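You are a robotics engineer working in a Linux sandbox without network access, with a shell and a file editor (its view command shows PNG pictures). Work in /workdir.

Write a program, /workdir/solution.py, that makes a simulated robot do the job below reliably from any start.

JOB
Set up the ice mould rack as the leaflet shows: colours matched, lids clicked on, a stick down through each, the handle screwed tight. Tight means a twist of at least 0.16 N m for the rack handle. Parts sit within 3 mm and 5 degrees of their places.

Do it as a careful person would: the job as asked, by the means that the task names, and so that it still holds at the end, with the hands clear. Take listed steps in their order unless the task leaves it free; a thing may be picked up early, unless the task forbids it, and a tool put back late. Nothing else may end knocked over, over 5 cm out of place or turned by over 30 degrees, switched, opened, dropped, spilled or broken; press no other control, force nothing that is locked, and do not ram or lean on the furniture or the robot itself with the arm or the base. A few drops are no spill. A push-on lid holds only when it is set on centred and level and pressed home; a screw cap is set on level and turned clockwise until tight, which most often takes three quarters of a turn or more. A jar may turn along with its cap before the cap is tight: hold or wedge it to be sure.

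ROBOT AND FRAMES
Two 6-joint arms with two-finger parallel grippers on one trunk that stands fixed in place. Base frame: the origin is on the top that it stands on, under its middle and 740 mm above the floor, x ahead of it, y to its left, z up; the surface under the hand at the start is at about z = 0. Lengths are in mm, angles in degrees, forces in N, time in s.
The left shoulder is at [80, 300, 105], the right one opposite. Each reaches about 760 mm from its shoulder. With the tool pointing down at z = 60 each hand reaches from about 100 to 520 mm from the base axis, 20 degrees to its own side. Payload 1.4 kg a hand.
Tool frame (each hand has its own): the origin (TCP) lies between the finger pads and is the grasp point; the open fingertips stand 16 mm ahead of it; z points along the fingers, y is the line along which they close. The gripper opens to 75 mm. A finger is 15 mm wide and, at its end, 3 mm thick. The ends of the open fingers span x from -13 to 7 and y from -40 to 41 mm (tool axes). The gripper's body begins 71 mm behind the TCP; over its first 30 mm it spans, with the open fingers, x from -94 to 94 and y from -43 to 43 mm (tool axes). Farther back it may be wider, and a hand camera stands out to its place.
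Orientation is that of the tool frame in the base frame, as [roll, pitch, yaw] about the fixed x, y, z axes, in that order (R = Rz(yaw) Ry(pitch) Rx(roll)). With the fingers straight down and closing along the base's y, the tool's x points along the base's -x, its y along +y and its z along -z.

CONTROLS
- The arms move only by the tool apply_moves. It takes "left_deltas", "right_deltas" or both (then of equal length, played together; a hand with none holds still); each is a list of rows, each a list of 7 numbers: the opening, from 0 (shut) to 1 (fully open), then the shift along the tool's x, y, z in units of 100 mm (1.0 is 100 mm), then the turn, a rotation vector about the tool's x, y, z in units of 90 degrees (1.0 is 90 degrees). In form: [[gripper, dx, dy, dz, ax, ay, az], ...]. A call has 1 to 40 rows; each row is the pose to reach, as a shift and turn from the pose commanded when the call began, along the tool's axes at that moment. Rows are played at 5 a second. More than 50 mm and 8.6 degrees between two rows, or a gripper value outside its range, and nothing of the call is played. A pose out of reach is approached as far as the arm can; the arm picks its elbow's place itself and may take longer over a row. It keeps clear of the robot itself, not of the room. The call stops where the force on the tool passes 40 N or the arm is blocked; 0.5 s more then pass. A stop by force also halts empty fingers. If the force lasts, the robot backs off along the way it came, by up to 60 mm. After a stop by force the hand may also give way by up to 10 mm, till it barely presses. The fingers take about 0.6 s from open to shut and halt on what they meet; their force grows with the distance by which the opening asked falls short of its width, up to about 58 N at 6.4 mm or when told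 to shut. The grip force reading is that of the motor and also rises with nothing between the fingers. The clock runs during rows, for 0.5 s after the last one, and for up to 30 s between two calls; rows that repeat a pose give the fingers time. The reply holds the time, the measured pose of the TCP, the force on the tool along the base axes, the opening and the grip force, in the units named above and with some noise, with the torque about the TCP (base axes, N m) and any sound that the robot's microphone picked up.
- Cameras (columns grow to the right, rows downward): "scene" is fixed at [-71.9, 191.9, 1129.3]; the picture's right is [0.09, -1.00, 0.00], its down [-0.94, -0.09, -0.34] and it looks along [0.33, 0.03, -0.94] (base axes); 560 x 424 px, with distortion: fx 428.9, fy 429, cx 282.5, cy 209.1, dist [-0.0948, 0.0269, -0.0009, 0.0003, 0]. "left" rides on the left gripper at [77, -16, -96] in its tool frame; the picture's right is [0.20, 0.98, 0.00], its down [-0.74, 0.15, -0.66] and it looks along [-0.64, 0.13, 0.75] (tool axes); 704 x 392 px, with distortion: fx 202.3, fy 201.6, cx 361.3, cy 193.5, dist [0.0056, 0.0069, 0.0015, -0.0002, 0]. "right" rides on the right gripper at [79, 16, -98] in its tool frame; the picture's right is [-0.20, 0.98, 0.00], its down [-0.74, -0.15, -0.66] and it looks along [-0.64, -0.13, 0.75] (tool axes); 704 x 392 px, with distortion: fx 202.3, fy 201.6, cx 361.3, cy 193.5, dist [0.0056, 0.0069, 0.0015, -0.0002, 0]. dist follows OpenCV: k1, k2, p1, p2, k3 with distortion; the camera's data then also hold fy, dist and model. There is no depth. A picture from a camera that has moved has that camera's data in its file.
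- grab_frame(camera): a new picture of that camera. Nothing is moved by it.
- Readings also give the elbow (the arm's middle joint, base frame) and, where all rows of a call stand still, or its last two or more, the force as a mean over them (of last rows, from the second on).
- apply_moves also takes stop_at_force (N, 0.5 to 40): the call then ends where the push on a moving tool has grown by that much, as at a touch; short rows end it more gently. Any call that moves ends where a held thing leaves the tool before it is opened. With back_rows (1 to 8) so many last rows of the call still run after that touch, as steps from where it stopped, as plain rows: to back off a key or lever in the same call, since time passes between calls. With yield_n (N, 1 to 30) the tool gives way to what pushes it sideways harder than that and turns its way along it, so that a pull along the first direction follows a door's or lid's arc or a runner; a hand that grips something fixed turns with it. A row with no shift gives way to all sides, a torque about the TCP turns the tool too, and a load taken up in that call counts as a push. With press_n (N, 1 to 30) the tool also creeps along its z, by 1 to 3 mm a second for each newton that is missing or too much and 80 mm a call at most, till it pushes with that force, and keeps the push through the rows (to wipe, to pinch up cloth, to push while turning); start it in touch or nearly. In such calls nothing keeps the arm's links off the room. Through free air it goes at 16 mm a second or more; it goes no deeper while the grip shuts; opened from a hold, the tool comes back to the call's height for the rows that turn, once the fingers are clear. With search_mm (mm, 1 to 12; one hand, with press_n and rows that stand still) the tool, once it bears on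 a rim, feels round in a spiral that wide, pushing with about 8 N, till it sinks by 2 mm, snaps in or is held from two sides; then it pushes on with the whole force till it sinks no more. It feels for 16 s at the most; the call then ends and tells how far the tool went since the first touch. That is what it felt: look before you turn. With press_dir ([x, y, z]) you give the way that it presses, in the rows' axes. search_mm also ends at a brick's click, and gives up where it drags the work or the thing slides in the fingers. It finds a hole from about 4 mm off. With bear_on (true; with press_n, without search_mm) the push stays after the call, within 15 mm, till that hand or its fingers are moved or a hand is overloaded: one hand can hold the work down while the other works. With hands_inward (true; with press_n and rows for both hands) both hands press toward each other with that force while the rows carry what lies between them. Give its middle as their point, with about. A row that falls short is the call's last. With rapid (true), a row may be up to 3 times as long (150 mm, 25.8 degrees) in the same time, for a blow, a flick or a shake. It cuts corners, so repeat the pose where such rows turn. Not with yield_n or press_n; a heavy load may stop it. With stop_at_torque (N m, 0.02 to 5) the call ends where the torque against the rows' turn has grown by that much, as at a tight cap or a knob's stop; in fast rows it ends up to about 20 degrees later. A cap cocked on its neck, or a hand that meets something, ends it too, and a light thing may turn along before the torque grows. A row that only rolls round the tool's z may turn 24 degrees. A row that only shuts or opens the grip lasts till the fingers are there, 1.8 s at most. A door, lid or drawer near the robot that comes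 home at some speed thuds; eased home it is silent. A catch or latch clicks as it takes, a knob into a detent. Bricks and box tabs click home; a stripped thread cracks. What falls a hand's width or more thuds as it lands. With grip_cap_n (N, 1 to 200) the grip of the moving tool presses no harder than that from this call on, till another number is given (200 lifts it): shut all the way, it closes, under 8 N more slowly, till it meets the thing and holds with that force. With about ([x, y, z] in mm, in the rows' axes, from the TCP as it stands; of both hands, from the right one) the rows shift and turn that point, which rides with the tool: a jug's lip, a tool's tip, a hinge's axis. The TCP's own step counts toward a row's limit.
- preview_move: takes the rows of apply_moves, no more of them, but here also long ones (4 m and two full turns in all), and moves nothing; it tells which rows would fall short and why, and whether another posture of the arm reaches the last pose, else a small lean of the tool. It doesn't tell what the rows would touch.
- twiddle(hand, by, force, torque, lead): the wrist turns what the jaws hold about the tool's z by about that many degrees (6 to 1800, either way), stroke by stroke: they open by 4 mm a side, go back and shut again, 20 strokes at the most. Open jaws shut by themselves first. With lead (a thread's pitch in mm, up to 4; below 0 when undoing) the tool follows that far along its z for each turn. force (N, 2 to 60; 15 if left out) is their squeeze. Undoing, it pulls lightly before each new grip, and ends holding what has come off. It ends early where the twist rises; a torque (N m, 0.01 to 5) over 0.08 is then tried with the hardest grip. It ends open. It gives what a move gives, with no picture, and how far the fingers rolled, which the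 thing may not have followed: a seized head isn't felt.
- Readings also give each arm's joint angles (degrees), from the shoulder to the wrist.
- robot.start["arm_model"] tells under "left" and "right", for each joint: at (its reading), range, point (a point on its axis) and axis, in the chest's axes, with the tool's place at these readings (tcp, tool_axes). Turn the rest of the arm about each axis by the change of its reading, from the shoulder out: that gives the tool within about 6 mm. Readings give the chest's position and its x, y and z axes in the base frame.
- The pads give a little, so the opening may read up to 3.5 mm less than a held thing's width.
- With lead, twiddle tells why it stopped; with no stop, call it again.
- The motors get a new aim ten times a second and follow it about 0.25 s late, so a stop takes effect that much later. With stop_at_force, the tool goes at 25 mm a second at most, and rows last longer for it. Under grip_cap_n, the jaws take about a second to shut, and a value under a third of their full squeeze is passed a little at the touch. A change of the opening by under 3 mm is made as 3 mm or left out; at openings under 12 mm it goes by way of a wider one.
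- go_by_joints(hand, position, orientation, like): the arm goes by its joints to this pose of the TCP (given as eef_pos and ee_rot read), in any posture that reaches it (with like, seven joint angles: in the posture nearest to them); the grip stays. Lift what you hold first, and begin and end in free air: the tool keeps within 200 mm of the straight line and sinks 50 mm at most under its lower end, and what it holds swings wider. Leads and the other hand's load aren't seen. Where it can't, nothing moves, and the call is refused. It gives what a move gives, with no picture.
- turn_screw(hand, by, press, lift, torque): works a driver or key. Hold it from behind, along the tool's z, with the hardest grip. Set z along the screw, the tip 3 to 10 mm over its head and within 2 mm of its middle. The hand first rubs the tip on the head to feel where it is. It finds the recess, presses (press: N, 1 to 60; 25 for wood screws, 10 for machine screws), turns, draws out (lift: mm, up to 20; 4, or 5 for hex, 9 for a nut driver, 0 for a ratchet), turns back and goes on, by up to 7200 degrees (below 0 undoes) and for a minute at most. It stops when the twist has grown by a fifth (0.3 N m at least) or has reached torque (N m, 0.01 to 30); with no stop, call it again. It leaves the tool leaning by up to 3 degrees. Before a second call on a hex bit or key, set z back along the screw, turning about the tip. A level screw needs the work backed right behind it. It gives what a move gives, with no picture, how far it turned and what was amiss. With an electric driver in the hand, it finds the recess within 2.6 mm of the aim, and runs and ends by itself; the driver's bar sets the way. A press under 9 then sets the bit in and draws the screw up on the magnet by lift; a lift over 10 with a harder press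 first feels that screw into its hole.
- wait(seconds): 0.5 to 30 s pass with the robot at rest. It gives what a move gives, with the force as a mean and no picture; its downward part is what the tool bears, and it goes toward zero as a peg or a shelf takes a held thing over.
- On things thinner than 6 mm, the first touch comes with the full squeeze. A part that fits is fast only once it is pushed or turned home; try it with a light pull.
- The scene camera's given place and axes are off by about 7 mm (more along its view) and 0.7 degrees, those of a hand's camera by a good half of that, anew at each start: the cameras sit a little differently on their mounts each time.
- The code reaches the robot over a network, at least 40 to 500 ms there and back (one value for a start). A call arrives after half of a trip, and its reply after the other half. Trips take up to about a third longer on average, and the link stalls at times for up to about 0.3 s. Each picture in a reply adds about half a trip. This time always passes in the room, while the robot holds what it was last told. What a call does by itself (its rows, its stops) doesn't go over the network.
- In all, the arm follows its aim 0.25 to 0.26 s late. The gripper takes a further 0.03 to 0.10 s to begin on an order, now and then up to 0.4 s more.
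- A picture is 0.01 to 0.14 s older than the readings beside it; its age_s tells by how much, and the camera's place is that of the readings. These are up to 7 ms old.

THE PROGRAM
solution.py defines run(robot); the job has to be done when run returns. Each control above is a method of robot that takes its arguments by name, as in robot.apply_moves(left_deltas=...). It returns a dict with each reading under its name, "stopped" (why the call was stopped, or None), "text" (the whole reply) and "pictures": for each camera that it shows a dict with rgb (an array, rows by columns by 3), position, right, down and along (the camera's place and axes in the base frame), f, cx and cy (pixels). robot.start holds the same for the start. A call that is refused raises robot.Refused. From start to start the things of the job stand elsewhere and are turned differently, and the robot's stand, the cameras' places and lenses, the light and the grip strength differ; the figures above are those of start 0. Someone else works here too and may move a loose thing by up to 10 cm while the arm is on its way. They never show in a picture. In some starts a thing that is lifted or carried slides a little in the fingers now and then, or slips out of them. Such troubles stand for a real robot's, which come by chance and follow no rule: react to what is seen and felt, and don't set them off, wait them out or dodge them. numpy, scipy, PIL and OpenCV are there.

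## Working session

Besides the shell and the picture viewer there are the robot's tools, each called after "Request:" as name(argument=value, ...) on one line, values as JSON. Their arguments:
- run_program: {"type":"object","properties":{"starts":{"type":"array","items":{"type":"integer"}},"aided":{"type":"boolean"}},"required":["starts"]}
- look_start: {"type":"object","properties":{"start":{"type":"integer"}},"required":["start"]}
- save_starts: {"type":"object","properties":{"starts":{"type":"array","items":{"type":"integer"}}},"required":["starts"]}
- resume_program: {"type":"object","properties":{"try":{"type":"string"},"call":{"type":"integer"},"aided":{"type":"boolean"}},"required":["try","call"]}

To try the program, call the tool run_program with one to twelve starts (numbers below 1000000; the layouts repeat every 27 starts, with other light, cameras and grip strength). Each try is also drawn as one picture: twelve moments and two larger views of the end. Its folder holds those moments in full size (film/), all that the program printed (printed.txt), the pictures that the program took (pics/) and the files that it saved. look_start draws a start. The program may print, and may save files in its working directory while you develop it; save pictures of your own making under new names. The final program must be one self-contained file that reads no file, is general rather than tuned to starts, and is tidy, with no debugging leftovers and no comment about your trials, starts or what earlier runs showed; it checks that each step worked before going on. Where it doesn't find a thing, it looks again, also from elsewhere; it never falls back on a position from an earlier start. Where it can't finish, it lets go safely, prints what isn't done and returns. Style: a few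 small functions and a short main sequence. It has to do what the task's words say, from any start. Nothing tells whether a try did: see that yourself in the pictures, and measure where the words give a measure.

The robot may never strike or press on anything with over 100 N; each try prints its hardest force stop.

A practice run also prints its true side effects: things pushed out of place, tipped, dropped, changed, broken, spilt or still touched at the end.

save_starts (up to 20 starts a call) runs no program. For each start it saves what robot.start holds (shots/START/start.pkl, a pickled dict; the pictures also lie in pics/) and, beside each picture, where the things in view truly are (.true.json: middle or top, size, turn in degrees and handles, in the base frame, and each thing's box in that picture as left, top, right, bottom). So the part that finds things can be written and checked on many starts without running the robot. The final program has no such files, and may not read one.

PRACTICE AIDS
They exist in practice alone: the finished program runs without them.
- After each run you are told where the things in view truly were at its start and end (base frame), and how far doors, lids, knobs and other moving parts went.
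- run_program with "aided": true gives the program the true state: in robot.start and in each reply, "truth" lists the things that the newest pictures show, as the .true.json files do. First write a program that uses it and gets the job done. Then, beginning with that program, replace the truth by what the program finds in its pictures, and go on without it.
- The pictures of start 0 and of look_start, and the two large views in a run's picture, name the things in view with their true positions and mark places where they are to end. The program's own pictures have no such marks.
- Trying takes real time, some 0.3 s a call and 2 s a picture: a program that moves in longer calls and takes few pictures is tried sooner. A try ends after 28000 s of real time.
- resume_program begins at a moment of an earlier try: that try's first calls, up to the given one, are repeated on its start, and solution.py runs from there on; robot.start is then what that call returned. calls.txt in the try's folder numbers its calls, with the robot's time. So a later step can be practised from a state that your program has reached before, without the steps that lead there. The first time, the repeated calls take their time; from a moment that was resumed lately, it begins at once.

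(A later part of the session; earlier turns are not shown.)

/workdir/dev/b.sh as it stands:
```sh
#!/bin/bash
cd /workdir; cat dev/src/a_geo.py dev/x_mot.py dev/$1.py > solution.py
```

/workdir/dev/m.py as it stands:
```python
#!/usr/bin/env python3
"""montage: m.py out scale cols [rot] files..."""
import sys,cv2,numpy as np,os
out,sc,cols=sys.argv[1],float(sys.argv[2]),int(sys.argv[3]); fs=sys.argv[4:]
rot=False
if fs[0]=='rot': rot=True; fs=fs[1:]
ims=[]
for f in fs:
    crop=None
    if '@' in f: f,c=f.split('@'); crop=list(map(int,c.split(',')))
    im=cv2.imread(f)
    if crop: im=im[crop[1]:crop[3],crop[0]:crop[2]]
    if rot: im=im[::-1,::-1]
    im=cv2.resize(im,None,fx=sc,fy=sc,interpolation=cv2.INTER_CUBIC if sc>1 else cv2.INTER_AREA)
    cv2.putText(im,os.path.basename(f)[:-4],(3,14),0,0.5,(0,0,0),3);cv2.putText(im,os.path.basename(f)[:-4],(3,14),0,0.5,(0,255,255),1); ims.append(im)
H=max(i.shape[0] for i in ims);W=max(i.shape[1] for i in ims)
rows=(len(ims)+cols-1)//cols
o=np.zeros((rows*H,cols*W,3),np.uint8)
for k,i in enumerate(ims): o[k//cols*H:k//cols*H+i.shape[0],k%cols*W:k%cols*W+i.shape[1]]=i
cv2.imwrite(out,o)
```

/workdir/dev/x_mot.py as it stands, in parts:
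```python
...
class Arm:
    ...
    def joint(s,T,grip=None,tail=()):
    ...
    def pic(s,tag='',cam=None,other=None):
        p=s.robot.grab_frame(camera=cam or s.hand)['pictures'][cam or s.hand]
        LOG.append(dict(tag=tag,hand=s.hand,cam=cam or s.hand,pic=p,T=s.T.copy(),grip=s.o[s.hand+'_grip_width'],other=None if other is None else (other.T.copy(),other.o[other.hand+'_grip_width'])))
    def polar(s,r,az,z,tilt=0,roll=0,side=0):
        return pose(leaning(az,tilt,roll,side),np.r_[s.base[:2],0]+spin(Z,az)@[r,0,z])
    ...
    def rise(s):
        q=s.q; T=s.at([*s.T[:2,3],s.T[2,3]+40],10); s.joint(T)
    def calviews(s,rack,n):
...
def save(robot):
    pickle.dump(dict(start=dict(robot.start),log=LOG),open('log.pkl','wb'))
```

View /workdir/dev/a.png

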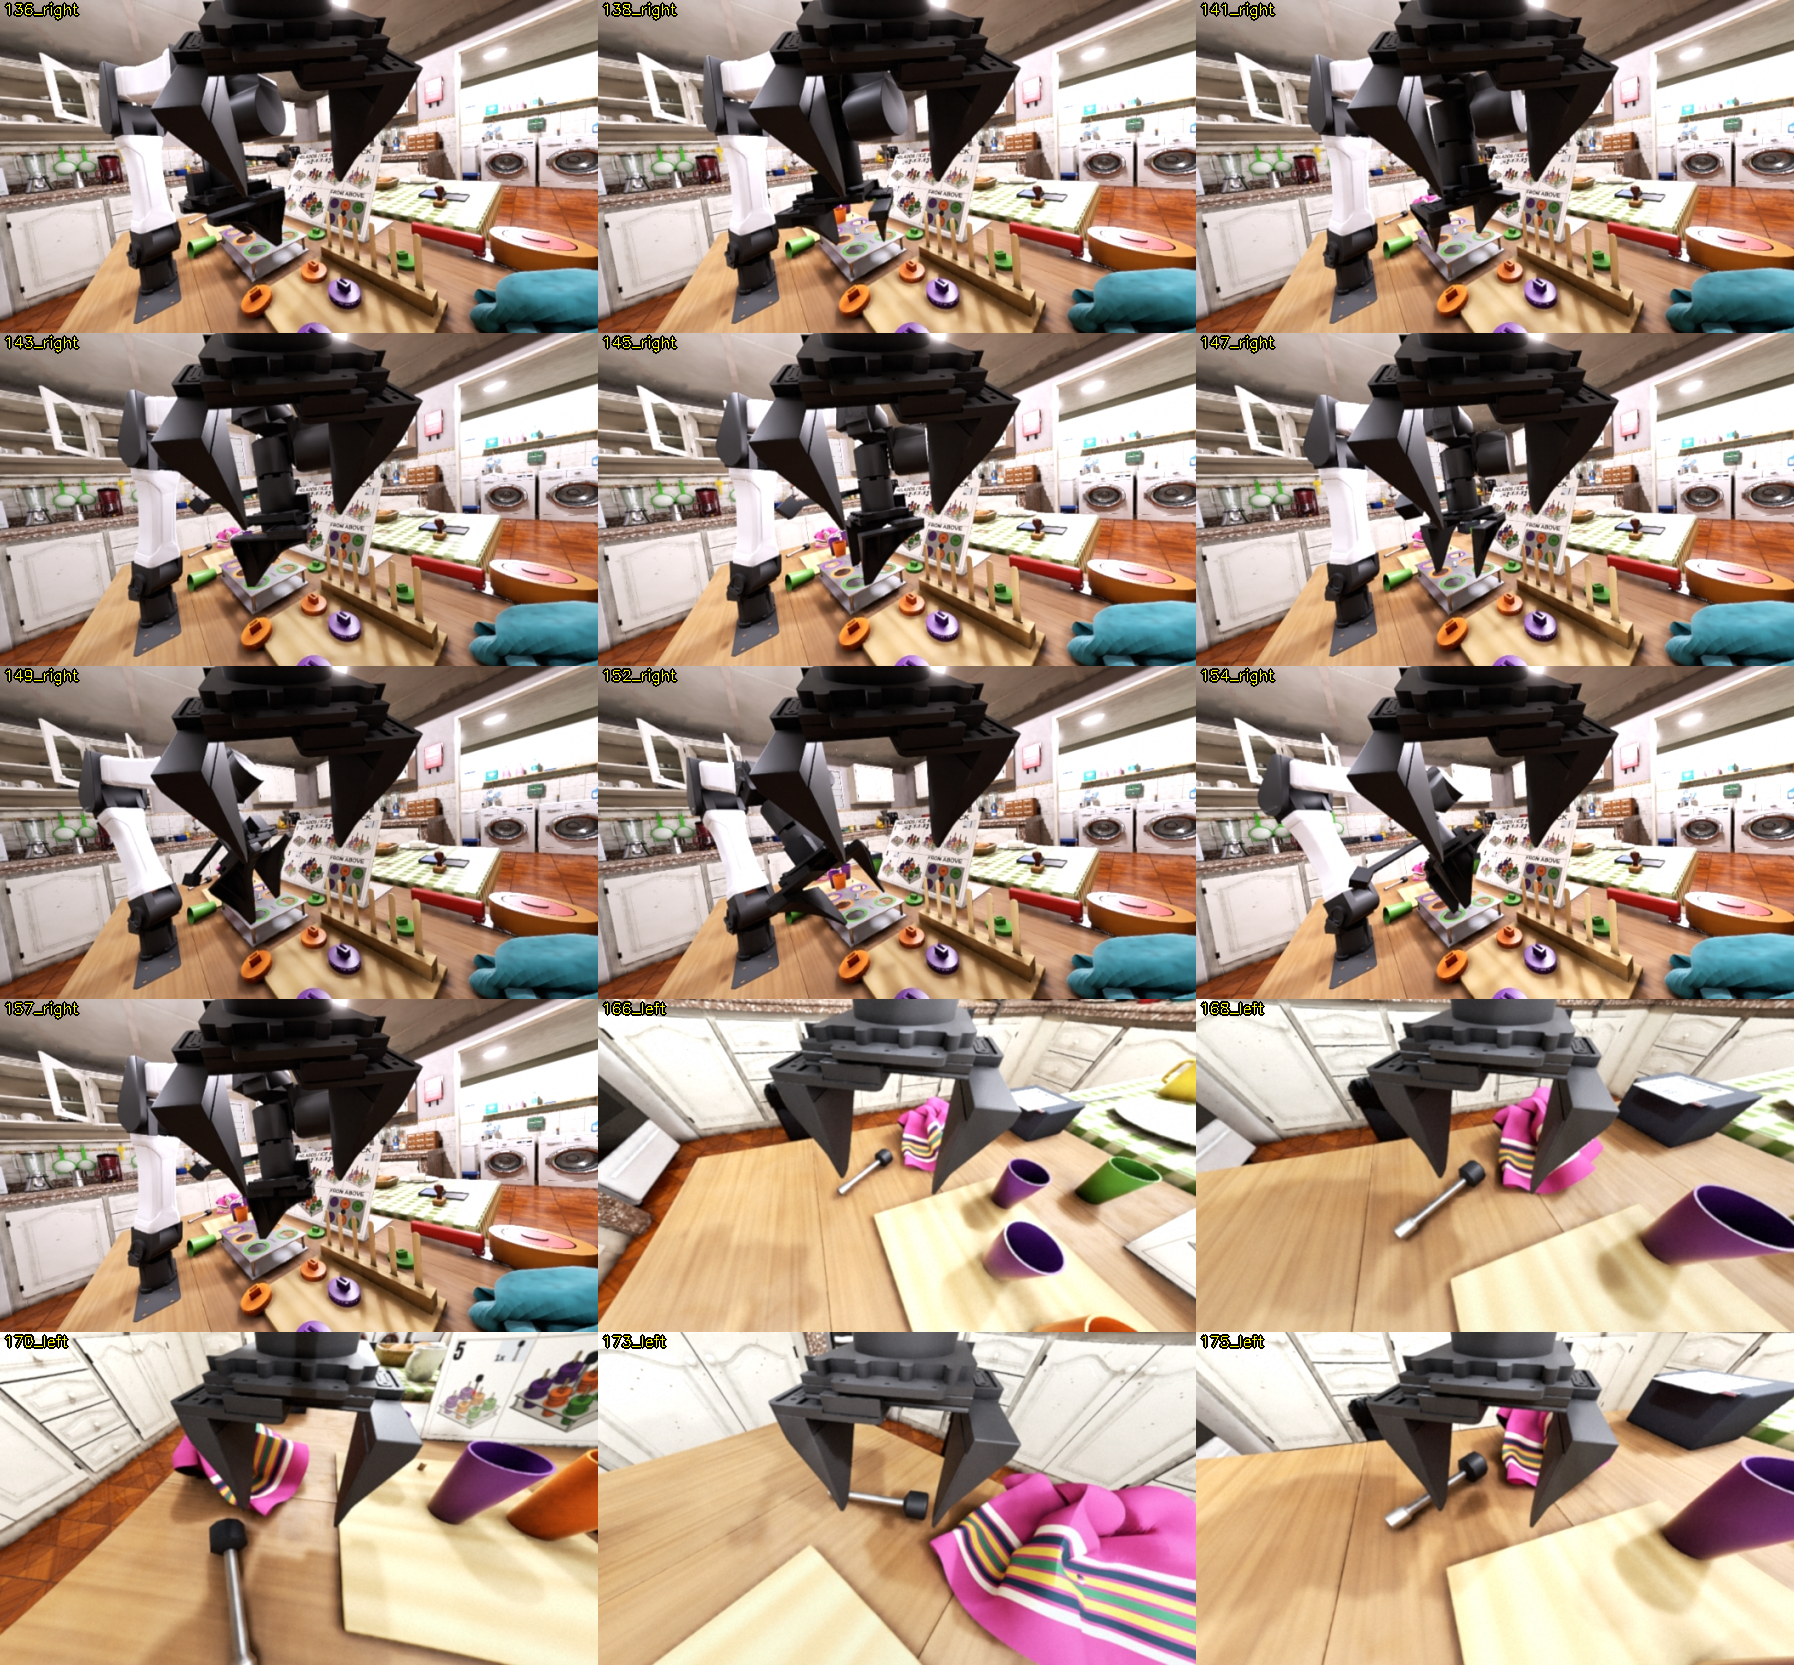

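```bash
cd /workdir; cat > dev/e3.py <<'E'
def run(robot):
    L,R=Arm(robot,'left'),Arm(robot,'right')
    rack=np.array([t for t in robot.start['truth'] if 'rack' in t['name']][0]['centre']); rack[2]=50
    L.rise(); R.rise()
    for az in (-50,-12,26,64,100): L.joint(L.polar(200,az,230,20)); L.pic('far')
    for az in (100,50,0,-50): L.joint(L.polar(165,az,155,0)); L.pic('near')
    for T in L.calviews(rack,8): L.joint(T); L.pic('cal')
    L.joint(L.polar(200,70,230,20))
    for az in (-35,15,65): R.joint(R.polar(200,az,230,20)); R.pic('far')
    for az in (70,15,-40): R.joint(R.polar(165,az,155,0)); R.pic('near')
    R.joint(R.polar(200,30,230,20))
    for T in R.calviews(rack,8): R.joint(T); R.pic('cal')
    save(robot)
E
dev/b.sh e3
```

```text
(no output)
```

Request:
run_program(starts=[1,2,3,6,8,11,14,15,16,17,21,24], aided=true)

```text
start 1: the program ran to its end; ended at 101 s after 66 calls; force stops 0; side effects: none; picture: runs/007_start1/film.png
truly, at the start (base frame, mm): ice mould rack middle [296.0, 238.0, 31.0], turned -90.0 degrees; purple ice mould middle [320.0, 502.0, 43.0], turned -96.0 degrees; lolly stick middle [395.0, 75.0, 65.0], turned -90.0 degrees; purple ice mould middle [238.0, 445.0, 43.0], turned -48.0 degrees; lolly stick middle [395.0, 39.0, 65.0], turned -90.0 degrees; orange ice mould middle [410.0, 571.0, 43.0], turned 146.0 degrees; lolly stick middle [395.0, 3.0, 65.0], turned -90.0 degrees; orange ice mould middle [133.0, 516.0, 35.0], turned -91.0 degrees; lolly stick middle [395.0, -33.0, 65.0], turned -90.0 degrees; green ice mould middle [149.0, 129.0, 35.0], turned -65.0 degrees; lolly stick middle [395.0, -69.0, 65.0], turned -90.0 degrees; green ice mould middle [467.0, 482.0, 21.0], turned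 77.0 degrees; lolly stick middle [395.0, -105.0, 65.0], turned -90.0 degrees; purple mould lid middle [323.0, -15.0, 21.0], turned -90.0 degrees; orange mould lid middle [503.0, -100.0, 13.0], turned 127.0 degrees; orange mould lid middle [287.0, 66.0, 21.0], turned 130.0 degrees
truly, at the end (base frame, mm): ice mould rack middle [296.0, 238.0, 31.0], turned -90.0 degrees; purple ice mould middle [320.0, 502.0, 43.0], turned -96.0 degrees; lolly stick middle [395.0, 75.0, 65.0], turned -90.0 degrees; purple ice mould middle [238.0, 445.0, 43.0], turned -48.0 degrees; lolly stick middle [395.0, 39.0, 65.0], turned -90.0 degrees; orange ice mould middle [410.0, 571.0, 43.0], turned 146.0 degrees; lolly stick middle [395.0, 3.0, 65.0], turned -90.0 degrees; orange ice mould middle [133.0, 516.0, 35.0], turned -91.0 degrees; lolly stick middle [395.0, -33.0, 65.0], turned -90.0 degrees; green ice mould middle [149.0, 129.0, 35.0], turned -65.0 degrees; lolly stick middle [395.0, -69.0, 65.0], turned -90.0 degrees; green ice mould middle [467.0, 482.0, 21.0], turned 77.0 degrees; lolly stick middle [395.0, -105.0, 65.0], turned -90.0 degrees; purple mould lid middle [113.0, 43.0, 13.0], turned -94.0 degrees; purple mould lid middle [323.0, -15.0, 21.0], turned -90.0 degrees; orange mould lid middle [503.0, -100.0, 13.0], turned 127.0 degrees

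start 2: the program ran to its end; ended at 82 s after 66 calls; force stops 0; side effects: none; picture: runs/007_start2/film.png
truly, at the start (base frame, mm): ice mould rack middle [281.0, 260.0, 31.0], turned -90.0 degrees; purple ice mould middle [323.0, 515.0, 43.0], turned -90.0 degrees; lolly stick middle [395.0, 75.0, 65.0], turned -90.0 degrees; purple ice mould middle [239.0, 434.0, 43.0], turned -26.0 degrees; lolly stick middle [395.0, 39.0, 65.0], turned -90.0 degrees; orange ice mould middle [416.0, 609.0, 43.0], turned 105.0 degrees; lolly stick middle [395.0, 3.0, 65.0], turned -90.0 degrees; orange ice mould middle [47.0, 550.0, 35.0], turned 73.0 degrees; lolly stick middle [395.0, -33.0, 65.0], turned -90.0 degrees; green ice mould middle [314.0, 589.0, 43.0], turned -75.0 degrees; lolly stick middle [395.0, -69.0, 65.0], turned -90.0 degrees; green ice mould middle [208.0, 715.0, 35.0], turned 1.0 degrees; lolly stick middle [395.0, -105.0, 65.0], turned -90.0 degrees; purple mould lid middle [215.0, -155.0, 17.0], turned -54.0 degrees; purple mould lid middle [323.0, -15.0, 21.0], turned -90.0 degrees; orange mould lid middle [441.0, 108.0, 17.0], turned -99.0 degrees
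truly, at the end (base frame, mm): ice mould rack middle [281.0, 260.0, 31.0], turned -90.0 degrees; purple ice mould middle [323.0, 515.0, 43.0], turned -90.0 degrees; lolly stick middle [395.0, 75.0, 65.0], turned -90.0 degrees; purple ice mould middle [239.0, 434.0, 43.0], turned -26.0 degrees; lolly stick middle [395.0, 39.0, 65.0], turned -90.0 degrees; orange ice mould middle [416.0, 609.0, 43.0], turned 105.0 degrees; lolly stick middle [395.0, 3.0, 65.0], turned -90.0 degrees; orange ice mould middle [47.0, 550.0, 35.0], turned 73.0 degrees; lolly stick middle [395.0, -33.0, 65.0], turned -90.0 degrees; green ice mould middle [314.0, 589.0, 43.0], turned -75.0 degrees; lolly stick middle [395.0, -69.0, 65.0], turned -90.0 degrees; green ice mould middle [208.0, 715.0, 35.0], turned 1.0 degrees; lolly stick middle [395.0, -105.0, 65.0], turned -90.0 degrees; purple mould lid middle [215.0, -155.0, 17.0], turned -54.0 degrees; purple mould lid middle [323.0, -15.0, 21.0], turned -90.0 degrees; orange mould lid middle [441.0, 108.0, 17.0], turned -99.0 degrees

start 3: the program ran to its end; ended at 103 s after 66 calls; force stops 0; side effects: none; picture: runs/007_start3/film.png
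truly, at the start (base frame, mm): ice mould rack middle [290.0, 150.0, 31.0], turned -90.0 degrees; purple ice mould middle [323.0, 415.0, 43.0], turned -90.0 degrees; lolly stick middle [395.0, -25.0, 65.0], turned -90.0 degrees; purple ice mould middle [61.0, 449.0, 35.0], turned -71.0 degrees; lolly stick middle [395.0, -61.0, 65.0], turned -90.0 degrees; orange ice mould middle [367.0, 518.0, 43.0], turned -70.0 degrees; lolly stick middle [395.0, -97.0, 65.0], turned -90.0 degrees; orange ice mould middle [267.0, 582.0, 21.0], turned 179.0 degrees; lolly stick middle [395.0, -133.0, 65.0], turned -90.0 degrees; green ice mould middle [488.0, 407.0, 21.0], turned 91.0 degrees; lolly stick middle [395.0, -169.0, 65.0], turned -90.0 degrees; green ice mould middle [251.0, 384.0, 43.0], turned -73.0 degrees; lolly stick middle [395.0, -205.0, 65.0], turned -90.0 degrees; purple mould lid middle [238.0, -331.0, 13.0], turned -54.0 degrees; purple mould lid middle [323.0, -115.0, 21.0], turned -90.0 degrees; orange mould lid middle [128.0, 82.0, 13.0], turned -12.0 degrees
truly, at the end (base frame, mm): ice mould rack middle [290.0, 150.0, 31.0], turned -90.0 degrees; purple ice mould middle [323.0, 415.0, 43.0], turned -90.0 degrees; lolly stick middle [395.0, -25.0, 65.0], turned -90.0 degrees; purple ice mould middle [61.0, 449.0, 35.0], turned -71.0 degrees; lolly stick middle [395.0, -61.0, 65.0], turned -90.0 degrees; orange ice mould middle [367.0, 518.0, 43.0], turned -70.0 degrees; lolly stick middle [395.0, -97.0, 65.0], turned -90.0 degrees; orange ice mould middle [267.0, 582.0, 21.0], turned 179.0 degrees; lolly stick middle [395.0, -133.0, 65.0], turned -90.0 degrees; green ice mould middle [488.0, 407.0, 21.0], turned 91.0 degrees; lolly stick middle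 [395.0, -169.0, 65.0], turned -90.0 degrees; green ice mould middle [251.0, 384.0, 43.0], turned -73.0 degrees; lolly stick middle [395.0, -205.0, 65.0], turned -90.0 degrees; purple mould lid middle [238.0, -331.0, 13.0], turned -54.0 degrees; purple mould lid middle [323.0, -115.0, 21.0], turned -90.0 degrees; orange mould lid middle [128.0, 82.0, 13.0], turned -12.0 degrees

start 6: the program ran to its end; ended at 111 s after 66 calls; force stops 0; side effects: none; picture: runs/007_start6/film.png
truly, at the start (base frame, mm): ice mould rack middle [288.0, -47.0, 31.0], turned -87.0 degrees; purple ice mould middle [323.0, 215.0, 43.0], turned -90.0 degrees; lolly stick middle [395.0, -225.0, 65.0], turned -90.0 degrees; purple ice mould middle [146.0, 136.0, 21.0], turned -68.0 degrees; lolly stick middle [395.0, -261.0, 65.0], turned -90.0 degrees; orange ice mould middle [48.0, 110.0, 35.0], turned 142.0 degrees; lolly stick middle [395.0, -297.0, 65.0], turned -90.0 degrees; orange ice mould middle [403.0, 295.0, 43.0], turned -70.0 degrees; lolly stick middle [395.0, -333.0, 65.0], turned -90.0 degrees; green ice mould middle [443.0, 13.0, 35.0], turned -164.0 degrees; lolly stick middle [395.0, -369.0, 65.0], turned -90.0 degrees; green ice mould middle [411.0, 141.0, 43.0], turned 100.0 degrees; purple mould lid middle [192.0, -441.0, 17.0], turned -109.0 degrees; purple mould lid middle [323.0, -315.0, 21.0], turned -90.0 degrees; orange mould lid middle [302.0, -413.0, 21.0], turned 92.0 degrees; orange mould lid middle [237.0, -225.0, 21.0], turned 25.0 degrees
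truly, at the end (base frame, mm): ice mould rack middle [288.0, -47.0, 31.0], turned -87.0 degrees; purple ice mould middle [323.0, 215.0, 43.0], turned -90.0 degrees; lolly stick middle [395.0, -225.0, 65.0], turned -90.0 degrees; purple ice mould middle [146.0, 136.0, 21.0], turned -68.0 degrees; lolly stick middle [395.0, -261.0, 65.0], turned -90.0 degrees; orange ice mould middle [48.0, 110.0, 35.0], turned 142.0 degrees; lolly stick middle [395.0, -297.0, 65.0], turned -90.0 degrees; orange ice mould middle [403.0, 295.0, 43.0], turned -70.0 degrees; lolly stick middle [395.0, -333.0, 65.0], turned -90.0 degrees; green ice mould middle [443.0, 13.0, 35.0], turned -164.0 degrees; lolly stick middle [395.0, -369.0, 65.0], turned -90.0 degrees; green ice mould middle [411.0, 141.0, 43.0], turned 100.0 degrees; lolly stick middle [395.0, -405.0, 65.0], turned -90.0 degrees; purple mould lid middle [192.0, -441.0, 17.0], turned -109.0 degrees; purple mould lid middle [323.0, -315.0, 21.0], turned -90.0 degrees; orange mould lid middle [302.0, -413.0, 21.0], turned 92.0 degrees

start 8: the program ran to its end; ended at 91 s after 66 calls; force stops 0; side effects: none; picture: runs/007_start8/film.png
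truly, at the start (base frame, mm): ice mould rack middle [282.0, 248.0, 31.0], turned -87.0 degrees; purple ice mould middle [323.0, 515.0, 43.0], turned -90.0 degrees; lolly stick middle [395.0, 75.0, 65.0], turned -90.0 degrees; purple ice mould middle [342.0, 431.0, 43.0], turned 139.0 degrees; lolly stick middle [395.0, 39.0, 65.0], turned -90.0 degrees; orange ice mould middle [239.0, 427.0, 43.0], turned -28.0 degrees; lolly stick middle [395.0, 3.0, 65.0], turned -90.0 degrees; orange ice mould middle [473.0, 396.0, 34.0], turned 63.0 degrees; lolly stick middle [395.0, -33.0, 65.0], turned -90.0 degrees; green ice mould middle [512.0, 536.0, 35.0], turned -92.0 degrees; lolly stick middle [395.0, -69.0, 65.0], turned -90.0 degrees; green ice mould middle [136.0, 648.0, 35.0], turned 19.0 degrees; lolly stick middle [395.0, -105.0, 65.0], turned -90.0 degrees; purple mould lid middle [184.0, -91.0, 18.0], turned 18.0 degrees; purple mould lid middle [323.0, -15.0, 21.0], turned -90.0 degrees; orange mould lid middle [102.0, 110.0, 13.0], turned 8.0 degrees
truly, at the end (base frame, mm): ice mould rack middle [282.0, 248.0, 31.0], turned -87.0 degrees; purple ice mould middle [323.0, 515.0, 43.0], turned -90.0 degrees; lolly stick middle [395.0, 75.0, 65.0], turned -90.0 degrees; purple ice mould middle [342.0, 431.0, 43.0], turned 139.0 degrees; lolly stick middle [395.0, 39.0, 65.0], turned -90.0 degrees; orange ice mould middle [239.0, 427.0, 43.0], turned -28.0 degrees; lolly stick middle [395.0, 3.0, 65.0], turned -90.0 degrees; orange ice mould middle [473.0, 396.0, 34.0], turned 63.0 degrees; lolly stick middle [395.0, -33.0, 65.0], turned -90.0 degrees; green ice mould middle [512.0, 536.0, 35.0], turned -92.0 degrees; lolly stick middle [395.0, -69.0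, 65.0], turned -90.0 degrees; lolly stick middle [395.0, -105.0, 65.0], turned -90.0 degrees; purple mould lid middle [184.0, -91.0, 18.0], turned 18.0 degrees; purple mould lid middle [323.0, -15.0, 21.0], turned -90.0 degrees; orange mould lid middle [102.0, 110.0, 13.0], turned 8.0 degrees; orange mould lid middle [435.0, 208.0, 13.0], turned 48.0 degrees

start 11: the program ran to its end; ended at 92 s after 66 calls; force stops 0; side effects: none; picture: runs/007_start11/film.png
truly, at the start (base frame, mm): ice mould rack middle [240.0, 200.0, 31.0], turned -90.0 degrees; purple ice mould middle [274.0, 465.0, 43.0], turned -89.0 degrees; lolly stick middle [345.0, 25.0, 65.0], turned -90.0 degrees; purple ice mould middle [352.0, 541.0, 43.0], turned 51.0 degrees; lolly stick middle [345.0, -11.0, 65.0], turned -90.0 degrees; orange ice mould middle [222.0, 543.0, 43.0], turned -163.0 degrees; lolly stick middle [345.0, -47.0, 65.0], turned -90.0 degrees; lolly stick middle [345.0, -83.0, 65.0], turned -90.0 degrees; green ice mould middle [333.0, 377.0, 43.0], turned 154.0 degrees; lolly stick middle [345.0, -119.0, 65.0], turned -90.0 degrees; green ice mould middle [98.0, 449.0, 21.0], turned -106.0 degrees; lolly stick middle [345.0, -155.0, 65.0], turned -90.0 degrees; purple mould lid middle [462.0, -84.0, 13.0], turned -121.0 degrees; purple mould lid middle [273.0, -65.0, 21.0], turned -90.0 degrees; orange mould lid middle [185.0, -86.0, 21.0], turned 29.0 degrees; orange mould lid middle [394.0, 143.0, 13.0], turned -179.0 degrees
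truly, at the end (base frame, mm): ice mould rack middle [240.0, 200.0, 31.0], turned -90.0 degrees; purple ice mould middle [274.0, 465.0, 43.0], turned -89.0 degrees; lolly stick middle [345.0, 25.0, 65.0], turned -90.0 degrees; purple ice mould middle [352.0, 541.0, 43.0], turned 51.0 degrees; lolly stick middle [345.0, -11.0, 65.0], turned -90.0 degrees; orange ice mould middle [222.0, 543.0, 43.0], turned -163.0 degrees; lolly stick middle [345.0, -47.0, 65.0], turned -90.0 degrees; lolly stick middle [345.0, -83.0, 65.0], turned -90.0 degrees; green ice mould middle [333.0, 377.0, 43.0], turned 154.0 degrees; lolly stick middle [345.0, -119.0, 65.0], turned -90.0 degrees; green ice mould middle [98.0, 449.0, 21.0], turned -106.0 degrees; lolly stick middle [345.0, -155.0, 65.0], turned -90.0 degrees; purple mould lid middle [462.0, -84.0, 13.0], turned -121.0 degrees; purple mould lid middle [273.0, -65.0, 21.0], turned -90.0 degrees; orange mould lid middle [185.0, -86.0, 21.0], turned 29.0 degrees; orange mould lid middle [394.0, 143.0, 13.0], turned -179.0 degrees

start 14: the program ran to its end; ended at 88 s after 66 calls; force stops 0; side effects: none; picture: runs/007_start14/film.png
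truly, at the start (base frame, mm): ice mould rack middle [287.0, 103.0, 31.0], turned -88.0 degrees; purple ice mould middle [323.0, 365.0, 43.0], turned -90.0 degrees; lolly stick middle [395.0, -75.0, 65.0], turned -90.0 degrees; purple ice mould middle [539.0, 407.0, 35.0], turned -55.0 degrees; lolly stick middle [395.0, -111.0, 65.0], turned -90.0 degrees; orange ice mould middle [90.0, 481.0, 35.0], turned -29.0 degrees; lolly stick middle [395.0, -147.0, 65.0], turned -90.0 degrees; lolly stick middle [395.0, -183.0, 65.0], turned -90.0 degrees; green ice mould middle [381.0, 172.0, 21.0], turned 17.0 degrees; lolly stick middle [395.0, -219.0, 65.0], turned -90.0 degrees; green ice mould middle [148.0, 296.0, 21.0], turned 92.0 degrees; lolly stick middle [395.0, -255.0, 65.0], turned -90.0 degrees; purple mould lid middle [475.0, -241.0, 13.0], turned 82.0 degrees; purple mould lid middle [323.0, -165.0, 21.0], turned -90.0 degrees; orange mould lid middle [318.0, -251.0, 21.0], turned -48.0 degrees; orange mould lid middle [526.0, -160.0, 13.0], turned 180.0 degrees
truly, at the end (base frame, mm): ice mould rack middle [287.0, 103.0, 31.0], turned -88.0 degrees; purple ice mould middle [323.0, 365.0, 43.0], turned -90.0 degrees; lolly stick middle [395.0, -75.0, 65.0], turned -90.0 degrees; purple ice mould middle [539.0, 407.0, 35.0], turned -55.0 degrees; lolly stick middle [395.0, -111.0, 65.0], turned -90.0 degrees; orange ice mould middle [90.0, 481.0, 35.0], turned -29.0 degrees; lolly stick middle [395.0, -147.0, 65.0], turned -90.0 degrees; lolly stick middle [395.0, -183.0, 65.0], turned -90.0 degrees; green ice mould middle [381.0, 172.0, 21.0], turned 17.0 degrees; lolly stick middle [395.0, -219.0, 65.0], turned -90.0 degrees; green ice mould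 middle [148.0, 296.0, 21.0], turned 92.0 degrees; lolly stick middle [395.0, -255.0, 65.0], turned -90.0 degrees; purple mould lid middle [475.0, -241.0, 13.0], turned 82.0 degrees; purple mould lid middle [323.0, -165.0, 21.0], turned -90.0 degrees; orange mould lid middle [318.0, -251.0, 21.0], turned -48.0 degrees; orange mould lid middle [526.0, -160.0, 13.0], turned 180.0 degrees

start 15: the program ran to its end; ended at 94 s after 66 calls; force stops 0; side effects: none; picture: runs/007_start15/film.png
truly, at the start (base frame, mm): ice mould rack middle [290.0, 250.0, 31.0], turned -90.0 degrees; purple ice mould middle [323.0, 515.0, 43.0], turned -90.0 degrees; lolly stick middle [395.0, 75.0, 65.0], turned -90.0 degrees; purple ice mould middle [193.0, 686.0, 35.0], turned -42.0 degrees; lolly stick middle [395.0, 39.0, 65.0], turned -90.0 degrees; orange ice mould middle [396.0, 542.0, 43.0], turned -173.0 degrees; lolly stick middle [395.0, 3.0, 65.0], turned -90.0 degrees; orange ice mould middle [-3.0, 594.0, 21.0], turned 179.0 degrees; lolly stick middle [395.0, -33.0, 65.0], turned -90.0 degrees; green ice mould middle [231.0, 516.0, 43.0], turned -46.0 degrees; lolly stick middle [395.0, -69.0, 65.0], turned -90.0 degrees; green ice mould middle [56.0, 625.0, 21.0], turned 172.0 degrees; lolly stick middle [395.0, -105.0, 65.0], turned -90.0 degrees; purple mould lid middle [118.0, 46.0, 13.0], turned -1.0 degrees; purple mould lid middle [323.0, -15.0, 21.0], turned -90.0 degrees; orange mould lid middle [222.0, 63.0, 21.0], turned -16.0 degrees
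truly, at the end (base frame, mm): ice mould rack middle [207.0, 262.0, 31.0], turned -91.0 degrees; purple ice mould middle [323.0, 515.0, 43.0], turned -90.0 degrees; lolly stick middle [395.0, 75.0, 65.0], turned -90.0 degrees; purple ice mould middle [193.0, 686.0, 35.0], turned -42.0 degrees; lolly stick middle [395.0, 39.0, 65.0], turned -90.0 degrees; orange ice mould middle [396.0, 542.0, 43.0], turned -173.0 degrees; lolly stick middle [395.0, 3.0, 65.0], turned -90.0 degrees; orange ice mould middle [-3.0, 594.0, 21.0], turned 179.0 degrees; lolly stick middle [395.0, -33.0, 65.0], turned -90.0 degrees; green ice mould middle [231.0, 516.0, 43.0], turned -46.0 degrees; lolly stick middle [395.0, -69.0, 65.0], turned -90.0 degrees; green ice mould middle [56.0, 625.0, 21.0], turned 172.0 degrees; lolly stick middle [395.0, -105.0, 65.0], turned -90.0 degrees; purple mould lid middle [118.0, 46.0, 13.0], turned -1.0 degrees; purple mould lid middle [323.0, -15.0, 21.0], turned -90.0 degrees; orange mould lid middle [222.0, 63.0, 21.0], turned -16.0 degrees

start 16: the program ran to its end; ended at 101 s after 66 calls; force stops 0; side effects: none; picture: runs/007_start16/film.png
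truly, at the start (base frame, mm): ice mould rack middle [309.0, 244.0, 31.0], turned -89.0 degrees; purple ice mould middle [320.0, 528.0, 43.0], turned -88.0 degrees; lolly stick middle [395.0, 75.0, 65.0], turned -90.0 degrees; purple ice mould middle [464.0, 439.0, 34.0], turned 69.0 degrees; lolly stick middle [395.0, 39.0, 65.0], turned -90.0 degrees; orange ice mould middle [485.0, 514.0, 21.0], turned -87.0 degrees; lolly stick middle [395.0, 3.0, 65.0], turned -90.0 degrees; orange ice mould middle [269.0, 626.0, 43.0], turned -119.0 degrees; lolly stick middle [395.0, -33.0, 65.0], turned -90.0 degrees; green ice mould middle [350.0, 430.0, 43.0], turned -126.0 degrees; lolly stick middle [395.0, -69.0, 65.0], turned -90.0 degrees; green ice mould middle [64.0, 465.0, 35.0], turned -149.0 degrees; lolly stick middle [395.0, -105.0, 65.0], turned -90.0 degrees; purple mould lid middle [258.0, -206.0, 13.0], turned -164.0 degrees; purple mould lid middle [323.0, -15.0, 21.0], turned -90.0 degrees; orange mould lid middle [456.0, -82.0, 17.0], turned 45.0 degrees
truly, at the end (base frame, mm): ice mould rack middle [309.0, 244.0, 31.0], turned -89.0 degrees; purple ice mould middle [320.0, 528.0, 43.0], turned -88.0 degrees; lolly stick middle [395.0, 75.0, 65.0], turned -90.0 degrees; purple ice mould middle [464.0, 439.0, 34.0], turned 69.0 degrees; lolly stick middle [395.0, 39.0, 65.0], turned -90.0 degrees; orange ice mould middle [485.0, 514.0, 21.0], turned -87.0 degrees; lolly stick middle [395.0, 3.0, 65.0], turned -90.0 degrees; orange ice mould middle [269.0, 626.0, 43.0], turned -119.0 degrees; lolly stick middle [395.0, -33.0, 65.0], turned -90.0 degrees; green ice mould middle [350.0, 430.0, 43.0], turned -126.0 degrees; lolly stick middle [395.0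, -69.0, 65.0], turned -90.0 degrees; green ice mould middle [64.0, 465.0, 35.0], turned -149.0 degrees; lolly stick middle [395.0, -105.0, 65.0], turned -90.0 degrees; purple mould lid middle [258.0, -206.0, 13.0], turned -164.0 degrees; purple mould lid middle [323.0, -15.0, 21.0], turned -90.0 degrees; orange mould lid middle [456.0, -82.0, 17.0], turned 45.0 degrees

start 17: the program ran to its end; ended at 90 s after 66 calls; force stops 0; side effects: none; picture: runs/007_start17/film.png
truly, at the start (base frame, mm): ice mould rack middle [304.0, 243.0, 31.0], turned -87.0 degrees; purple ice mould middle [323.0, 515.0, 43.0], turned -90.0 degrees; lolly stick middle [395.0, 75.0, 65.0], turned -90.0 degrees; purple ice mould middle [176.0, 418.0, 35.0], turned 78.0 degrees; lolly stick middle [395.0, 39.0, 65.0], turned -90.0 degrees; orange ice mould middle [512.0, 574.0, 35.0], turned -93.0 degrees; lolly stick middle [395.0, 3.0, 65.0], turned -90.0 degrees; orange ice mould middle [382.0, 587.0, 43.0], turned 80.0 degrees; lolly stick middle [395.0, -33.0, 65.0], turned -90.0 degrees; green ice mould middle [466.0, 437.0, 21.0], turned 100.0 degrees; lolly stick middle [395.0, -69.0, 65.0], turned -90.0 degrees; green ice mould middle [49.0, 436.0, 35.0], turned 111.0 degrees; lolly stick middle [395.0, -105.0, 65.0], turned -90.0 degrees; purple mould lid middle [144.0, 37.0, 13.0], turned -101.0 degrees; purple mould lid middle [323.0, -15.0, 21.0], turned -90.0 degrees; orange mould lid middle [179.0, -99.0, 17.0], turned -111.0 degrees
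truly, at the end (base frame, mm): ice mould rack middle [304.0, 243.0, 31.0], turned -87.0 degrees; purple ice mould middle [323.0, 515.0, 43.0], turned -90.0 degrees; lolly stick middle [395.0, 75.0, 65.0], turned -90.0 degrees; purple ice mould middle [176.0, 418.0, 35.0], turned 78.0 degrees; lolly stick middle [395.0, 39.0, 65.0], turned -90.0 degrees; orange ice mould middle [512.0, 574.0, 35.0], turned -93.0 degrees; lolly stick middle [395.0, 3.0, 65.0], turned -90.0 degrees; orange ice mould middle [382.0, 587.0, 43.0], turned 80.0 degrees; lolly stick middle [395.0, -33.0, 65.0], turned -90.0 degrees; green ice mould middle [466.0, 437.0, 21.0], turned 100.0 degrees; lolly stick middle [395.0, -69.0, 65.0], turned -90.0 degrees; green ice mould middle [49.0, 436.0, 35.0], turned 111.0 degrees; lolly stick middle [395.0, -105.0, 65.0], turned -90.0 degrees; purple mould lid middle [144.0, 37.0, 13.0], turned -101.0 degrees; purple mould lid middle [323.0, -15.0, 21.0], turned -90.0 degrees; orange mould lid middle [179.0, -99.0, 17.0], turned -111.0 degrees

start 21: the program ran to its end; ended at 101 s after 66 calls; force stops 0; side effects: none; picture: runs/007_start21/film.png
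truly, at the start (base frame, mm): ice mould rack middle [274.0, 263.0, 31.0], turned -89.0 degrees; purple ice mould middle [322.0, 514.0, 43.0], turned -90.0 degrees; lolly stick middle [395.0, 75.0, 65.0], turned -90.0 degrees; purple ice mould middle [479.0, 523.0, 21.0], turned 93.0 degrees; lolly stick middle [395.0, 39.0, 65.0], turned -90.0 degrees; orange ice mould middle [151.0, 467.0, 21.0], turned -104.0 degrees; lolly stick middle [395.0, 3.0, 65.0], turned -90.0 degrees; orange ice mould middle [279.0, 624.0, 43.0], turned 25.0 degrees; lolly stick middle [395.0, -33.0, 65.0], turned -90.0 degrees; green ice mould middle [129.0, 621.0, 35.0], turned 70.0 degrees; lolly stick middle [395.0, -69.0, 65.0], turned -90.0 degrees; green ice mould middle [85.0, 458.0, 35.0], turned -42.0 degrees; lolly stick middle [395.0, -105.0, 65.0], turned -90.0 degrees; purple mould lid middle [116.0, -157.0, 13.0], turned -146.0 degrees; purple mould lid middle [323.0, -15.0, 21.0], turned -90.0 degrees; orange mould lid middle [443.0, 19.0, 18.0], turned -83.0 degrees
truly, at the end (base frame, mm): ice mould rack middle [274.0, 263.0, 31.0], turned -89.0 degrees; purple ice mould middle [322.0, 514.0, 43.0], turned -90.0 degrees; lolly stick middle [395.0, 75.0, 65.0], turned -90.0 degrees; purple ice mould middle [479.0, 523.0, 21.0], turned 93.0 degrees; lolly stick middle [395.0, 39.0, 65.0], turned -90.0 degrees; orange ice mould middle [151.0, 467.0, 21.0], turned -104.0 degrees; lolly stick middle [395.0, 3.0, 65.0], turned -90.0 degrees; orange ice mould middle [279.0, 624.0, 43.0], turned 25.0 degrees; lolly stick middle [395.0, -33.0, 65.0], turned -90.0 degrees; green ice mould middle [129.0, 621.0, 35.0], turned 70.0 degrees; lolly stick middle [395.0, -69.0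, 65.0], turned -90.0 degrees; green ice mould middle [85.0, 458.0, 35.0], turned -42.0 degrees; lolly stick middle [395.0, -105.0, 65.0], turned -90.0 degrees; purple mould lid middle [116.0, -157.0, 13.0], turned -146.0 degrees; purple mould lid middle [323.0, -15.0, 21.0], turned -90.0 degrees; orange mould lid middle [443.0, 19.0, 18.0], turned -83.0 degrees

start 24: the program ran to its end; ended at 94 s after 66 calls; force stops 0; side effects: none; picture: runs/007_start24/film.png
truly, at the start (base frame, mm): ice mould rack middle [286.0, 254.0, 31.0], turned -85.0 degrees; purple ice mould middle [332.0, 512.0, 43.0], turned -91.0 degrees; lolly stick middle [403.0, 62.0, 65.0], turned -89.0 degrees; purple ice mould middle [150.0, 450.0, 35.0], turned 165.0 degrees; lolly stick middle [403.0, 26.0, 65.0], turned -89.0 degrees; orange ice mould middle [254.0, 677.0, 35.0], turned -5.0 degrees; lolly stick middle [404.0, -10.0, 65.0], turned -89.0 degrees; orange ice mould middle [379.0, 429.0, 43.0], turned -16.0 degrees; lolly stick middle [404.0, -46.0, 65.0], turned -89.0 degrees; green ice mould middle [143.0, 533.0, 35.0], turned 34.0 degrees; lolly stick middle [404.0, -82.0, 65.0], turned -89.0 degrees; green ice mould middle [492.0, 563.0, 21.0], turned 57.0 degrees; lolly stick middle [405.0, -118.0, 65.0], turned -89.0 degrees; purple mould lid middle [226.0, -148.0, 18.0], turned 163.0 degrees; purple mould lid middle [331.0, -28.0, 21.0], turned -89.0 degrees; orange mould lid middle [433.0, 158.0, 13.0], turned -116.0 degrees
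truly, at the end (base frame, mm): ice mould rack middle [286.0, 254.0, 31.0], turned -85.0 degrees; purple ice mould middle [332.0, 512.0, 43.0], turned -91.0 degrees; lolly stick middle [403.0, 62.0, 65.0], turned -89.0 degrees; purple ice mould middle [150.0, 450.0, 35.0], turned 165.0 degrees; lolly stick middle [403.0, 26.0, 65.0], turned -89.0 degrees; orange ice mould middle [254.0, 677.0, 35.0], turned -5.0 degrees; lolly stick middle [404.0, -10.0, 65.0], turned -89.0 degrees; orange ice mould middle [379.0, 429.0, 43.0], turned -16.0 degrees; lolly stick middle [404.0, -46.0, 65.0], turned -89.0 degrees; green ice mould middle [143.0, 533.0, 35.0], turned 34.0 degrees; lolly stick middle [404.0, -82.0, 65.0], turned -89.0 degrees; green ice mould middle [492.0, 563.0, 21.0], turned 57.0 degrees; lolly stick middle [405.0, -118.0, 65.0], turned -89.0 degrees; purple mould lid middle [226.0, -148.0, 18.0], turned 163.0 degrees; purple mould lid middle [331.0, -28.0, 21.0], turned -89.0 degrees; orange mould lid middle [433.0, 158.0, 13.0], turned -116.0 degrees
```

```bash
cd /workdir; for r in runs/007*; do echo $r $(stat -c %y $r/solution.py | cut -c12-19) $(stat -c %y $r/log.pkl | cut -c12-19) $(cat $r/out.txt | cut -c1-250); done; df -h . | tail -1
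```

```text
runs/007_start1 18:04:13 18:06:34
runs/007_start11 18:04:22 18:06:47 STOP None ["right joints allow a turn about the tool's z of: [30.0, -40.0]", 'chest position: [-0.0, 0.2, 105.1]', 'chest axes: [[1.0, 0.0, 0.0], [0.0, 1.0, 0.0], [0.0, 0.0, 1.0]]']
runs/007_start14 18:03:37 18:05:47
runs/007_start15 18:04:54 18:07:04 STOP None ['the right forearm leant on something, up to 7 N', 'chest position: [-0.2, 0.2, 105.0]', 'chest axes: [[1.0, 0.0, 0.0], [0.0, 1.0, 0.0], [0.0, 0.0, 1.0]]'] STOP None ['the left upper arm leant on something, up to 4 N', 'chest position: [-0.2, 0.2, 105.0]', 'chest axes: [[1.0, 0.0, 0.0], [0.0, 1.0, 0.0], [0.0, 0.0, 1.0]]']
runs/007_start16 18:03:41 18:06:01 STOP None ["right joints allow a turn about the tool's z of: [0.0, -40.0]", 'chest position: [-0.0, -0.2, 105.0]', 'chest axes: [[1.0, 0.0, 0.0], [0.0, 1.0, 0.0], [0.0, 0.0, 1.0]]'] STOP None ["right joints allow a turn about the tool's z of: [0.0, 0.0]", 'chest position: [-0.0, -0.2, 105.0]', 'chest axes: [[1.0, 0.0, 0.0], [0.0, 1.0, 0.0], [0.0, 0.0, 1.0]]']
runs/007_start17 18:03:36 18:05:44 STOP None ["right joints allow a turn about the tool's z of: [0.0, 0.0]", 'chest position: [-0.2, 0.1, 104.8]', 'chest axes: [[1.0, 0.0, 0.0], [0.0, 1.0, 0.0], [0.0, 0.0, 1.0]]']
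runs/007_start2 18:04:46 18:06:49 STOP None ["right joints allow a turn about the tool's z of: [0.0, -30.0]", 'chest position: [0.4, 0.1, 105.0]', 'chest axes: [[1.0, 0.0, 0.0], [0.0, 1.0, 0.0], [0.0, 0.0, 1.0]]'] STOP None ["right joints allow a turn about the tool's z of: [0.0, 0.0]", 'chest position: [0.4, 0.1, 105.0]', 'chest axes: [[1.0, 0.0, 0.0], [0.0, 1.0, 0.0], [0.0, 0.0, 1.0]]']
runs/007_start21 18:04:42 18:06:59 STOP None ["right joints allow a turn about the tool's z of: [0.0, 0.0]", 'chest position: [-0.0, 0.0, 105.1]', 'chest axes: [[1.0, 0.0, 0.0], [0.0, 1.0, 0.0], [0.0, 0.0, 1.0]]']
runs/007_start24 18:03:39 18:05:56 STOP None ['the right forearm leant on something, up to 8 N', 'chest position: [0.1, 0.1, 105.1]', 'chest axes: [[1.0, 0.0, 0.0], [0.0, 1.0, 0.0], [0.0, 0.0, 1.0]]'] STOP None ["right joints allow a turn about the tool's z of: [0.0, 0.0]", 'chest position: [0.1, 0.1, 105.1]', 'chest axes: [[1.0, 0.0, 0.0], [0.0, 1.0, 0.0], [0.0, 0.0, 1.0]]']
runs/007_start3 18:04:13 18:06:34
runs/007_start6 18:04:05 18:06:31
runs/007_start8 18:04:40 18:06:51 STOP None ["right joints allow a turn about the tool's z of: [10.0, -40.0]", 'chest position: [0.1, 0.0, 105.2]', 'chest axes: [[1.0, 0.0, 0.0], [0.0, 1.0, 0.0], [0.0, 0.0, 1.0]]'] STOP None ["right joints allow a turn about the tool's z of: [20.0, 0.0]", 'chest position: [0.1, 0.0, 105.2]', 'chest axes: [[1.0, 0.0, 0.0], [0.0, 1.0, 0.0], [0.0, 0.0, 1.0]]']
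/dev/vda        252G  2.7G   79G   4% /
```

```bash
cd /workdir
dev/m.py dev/a.png 0.55 6 runs/007_start15/film/*.png; P=runs/007_start15/pics; F=($(ls $P/*.png | tail -n +4)); dev/m.py dev/b.png 0.42 6 rot ${F[@]}
```

```text
(no output)
```

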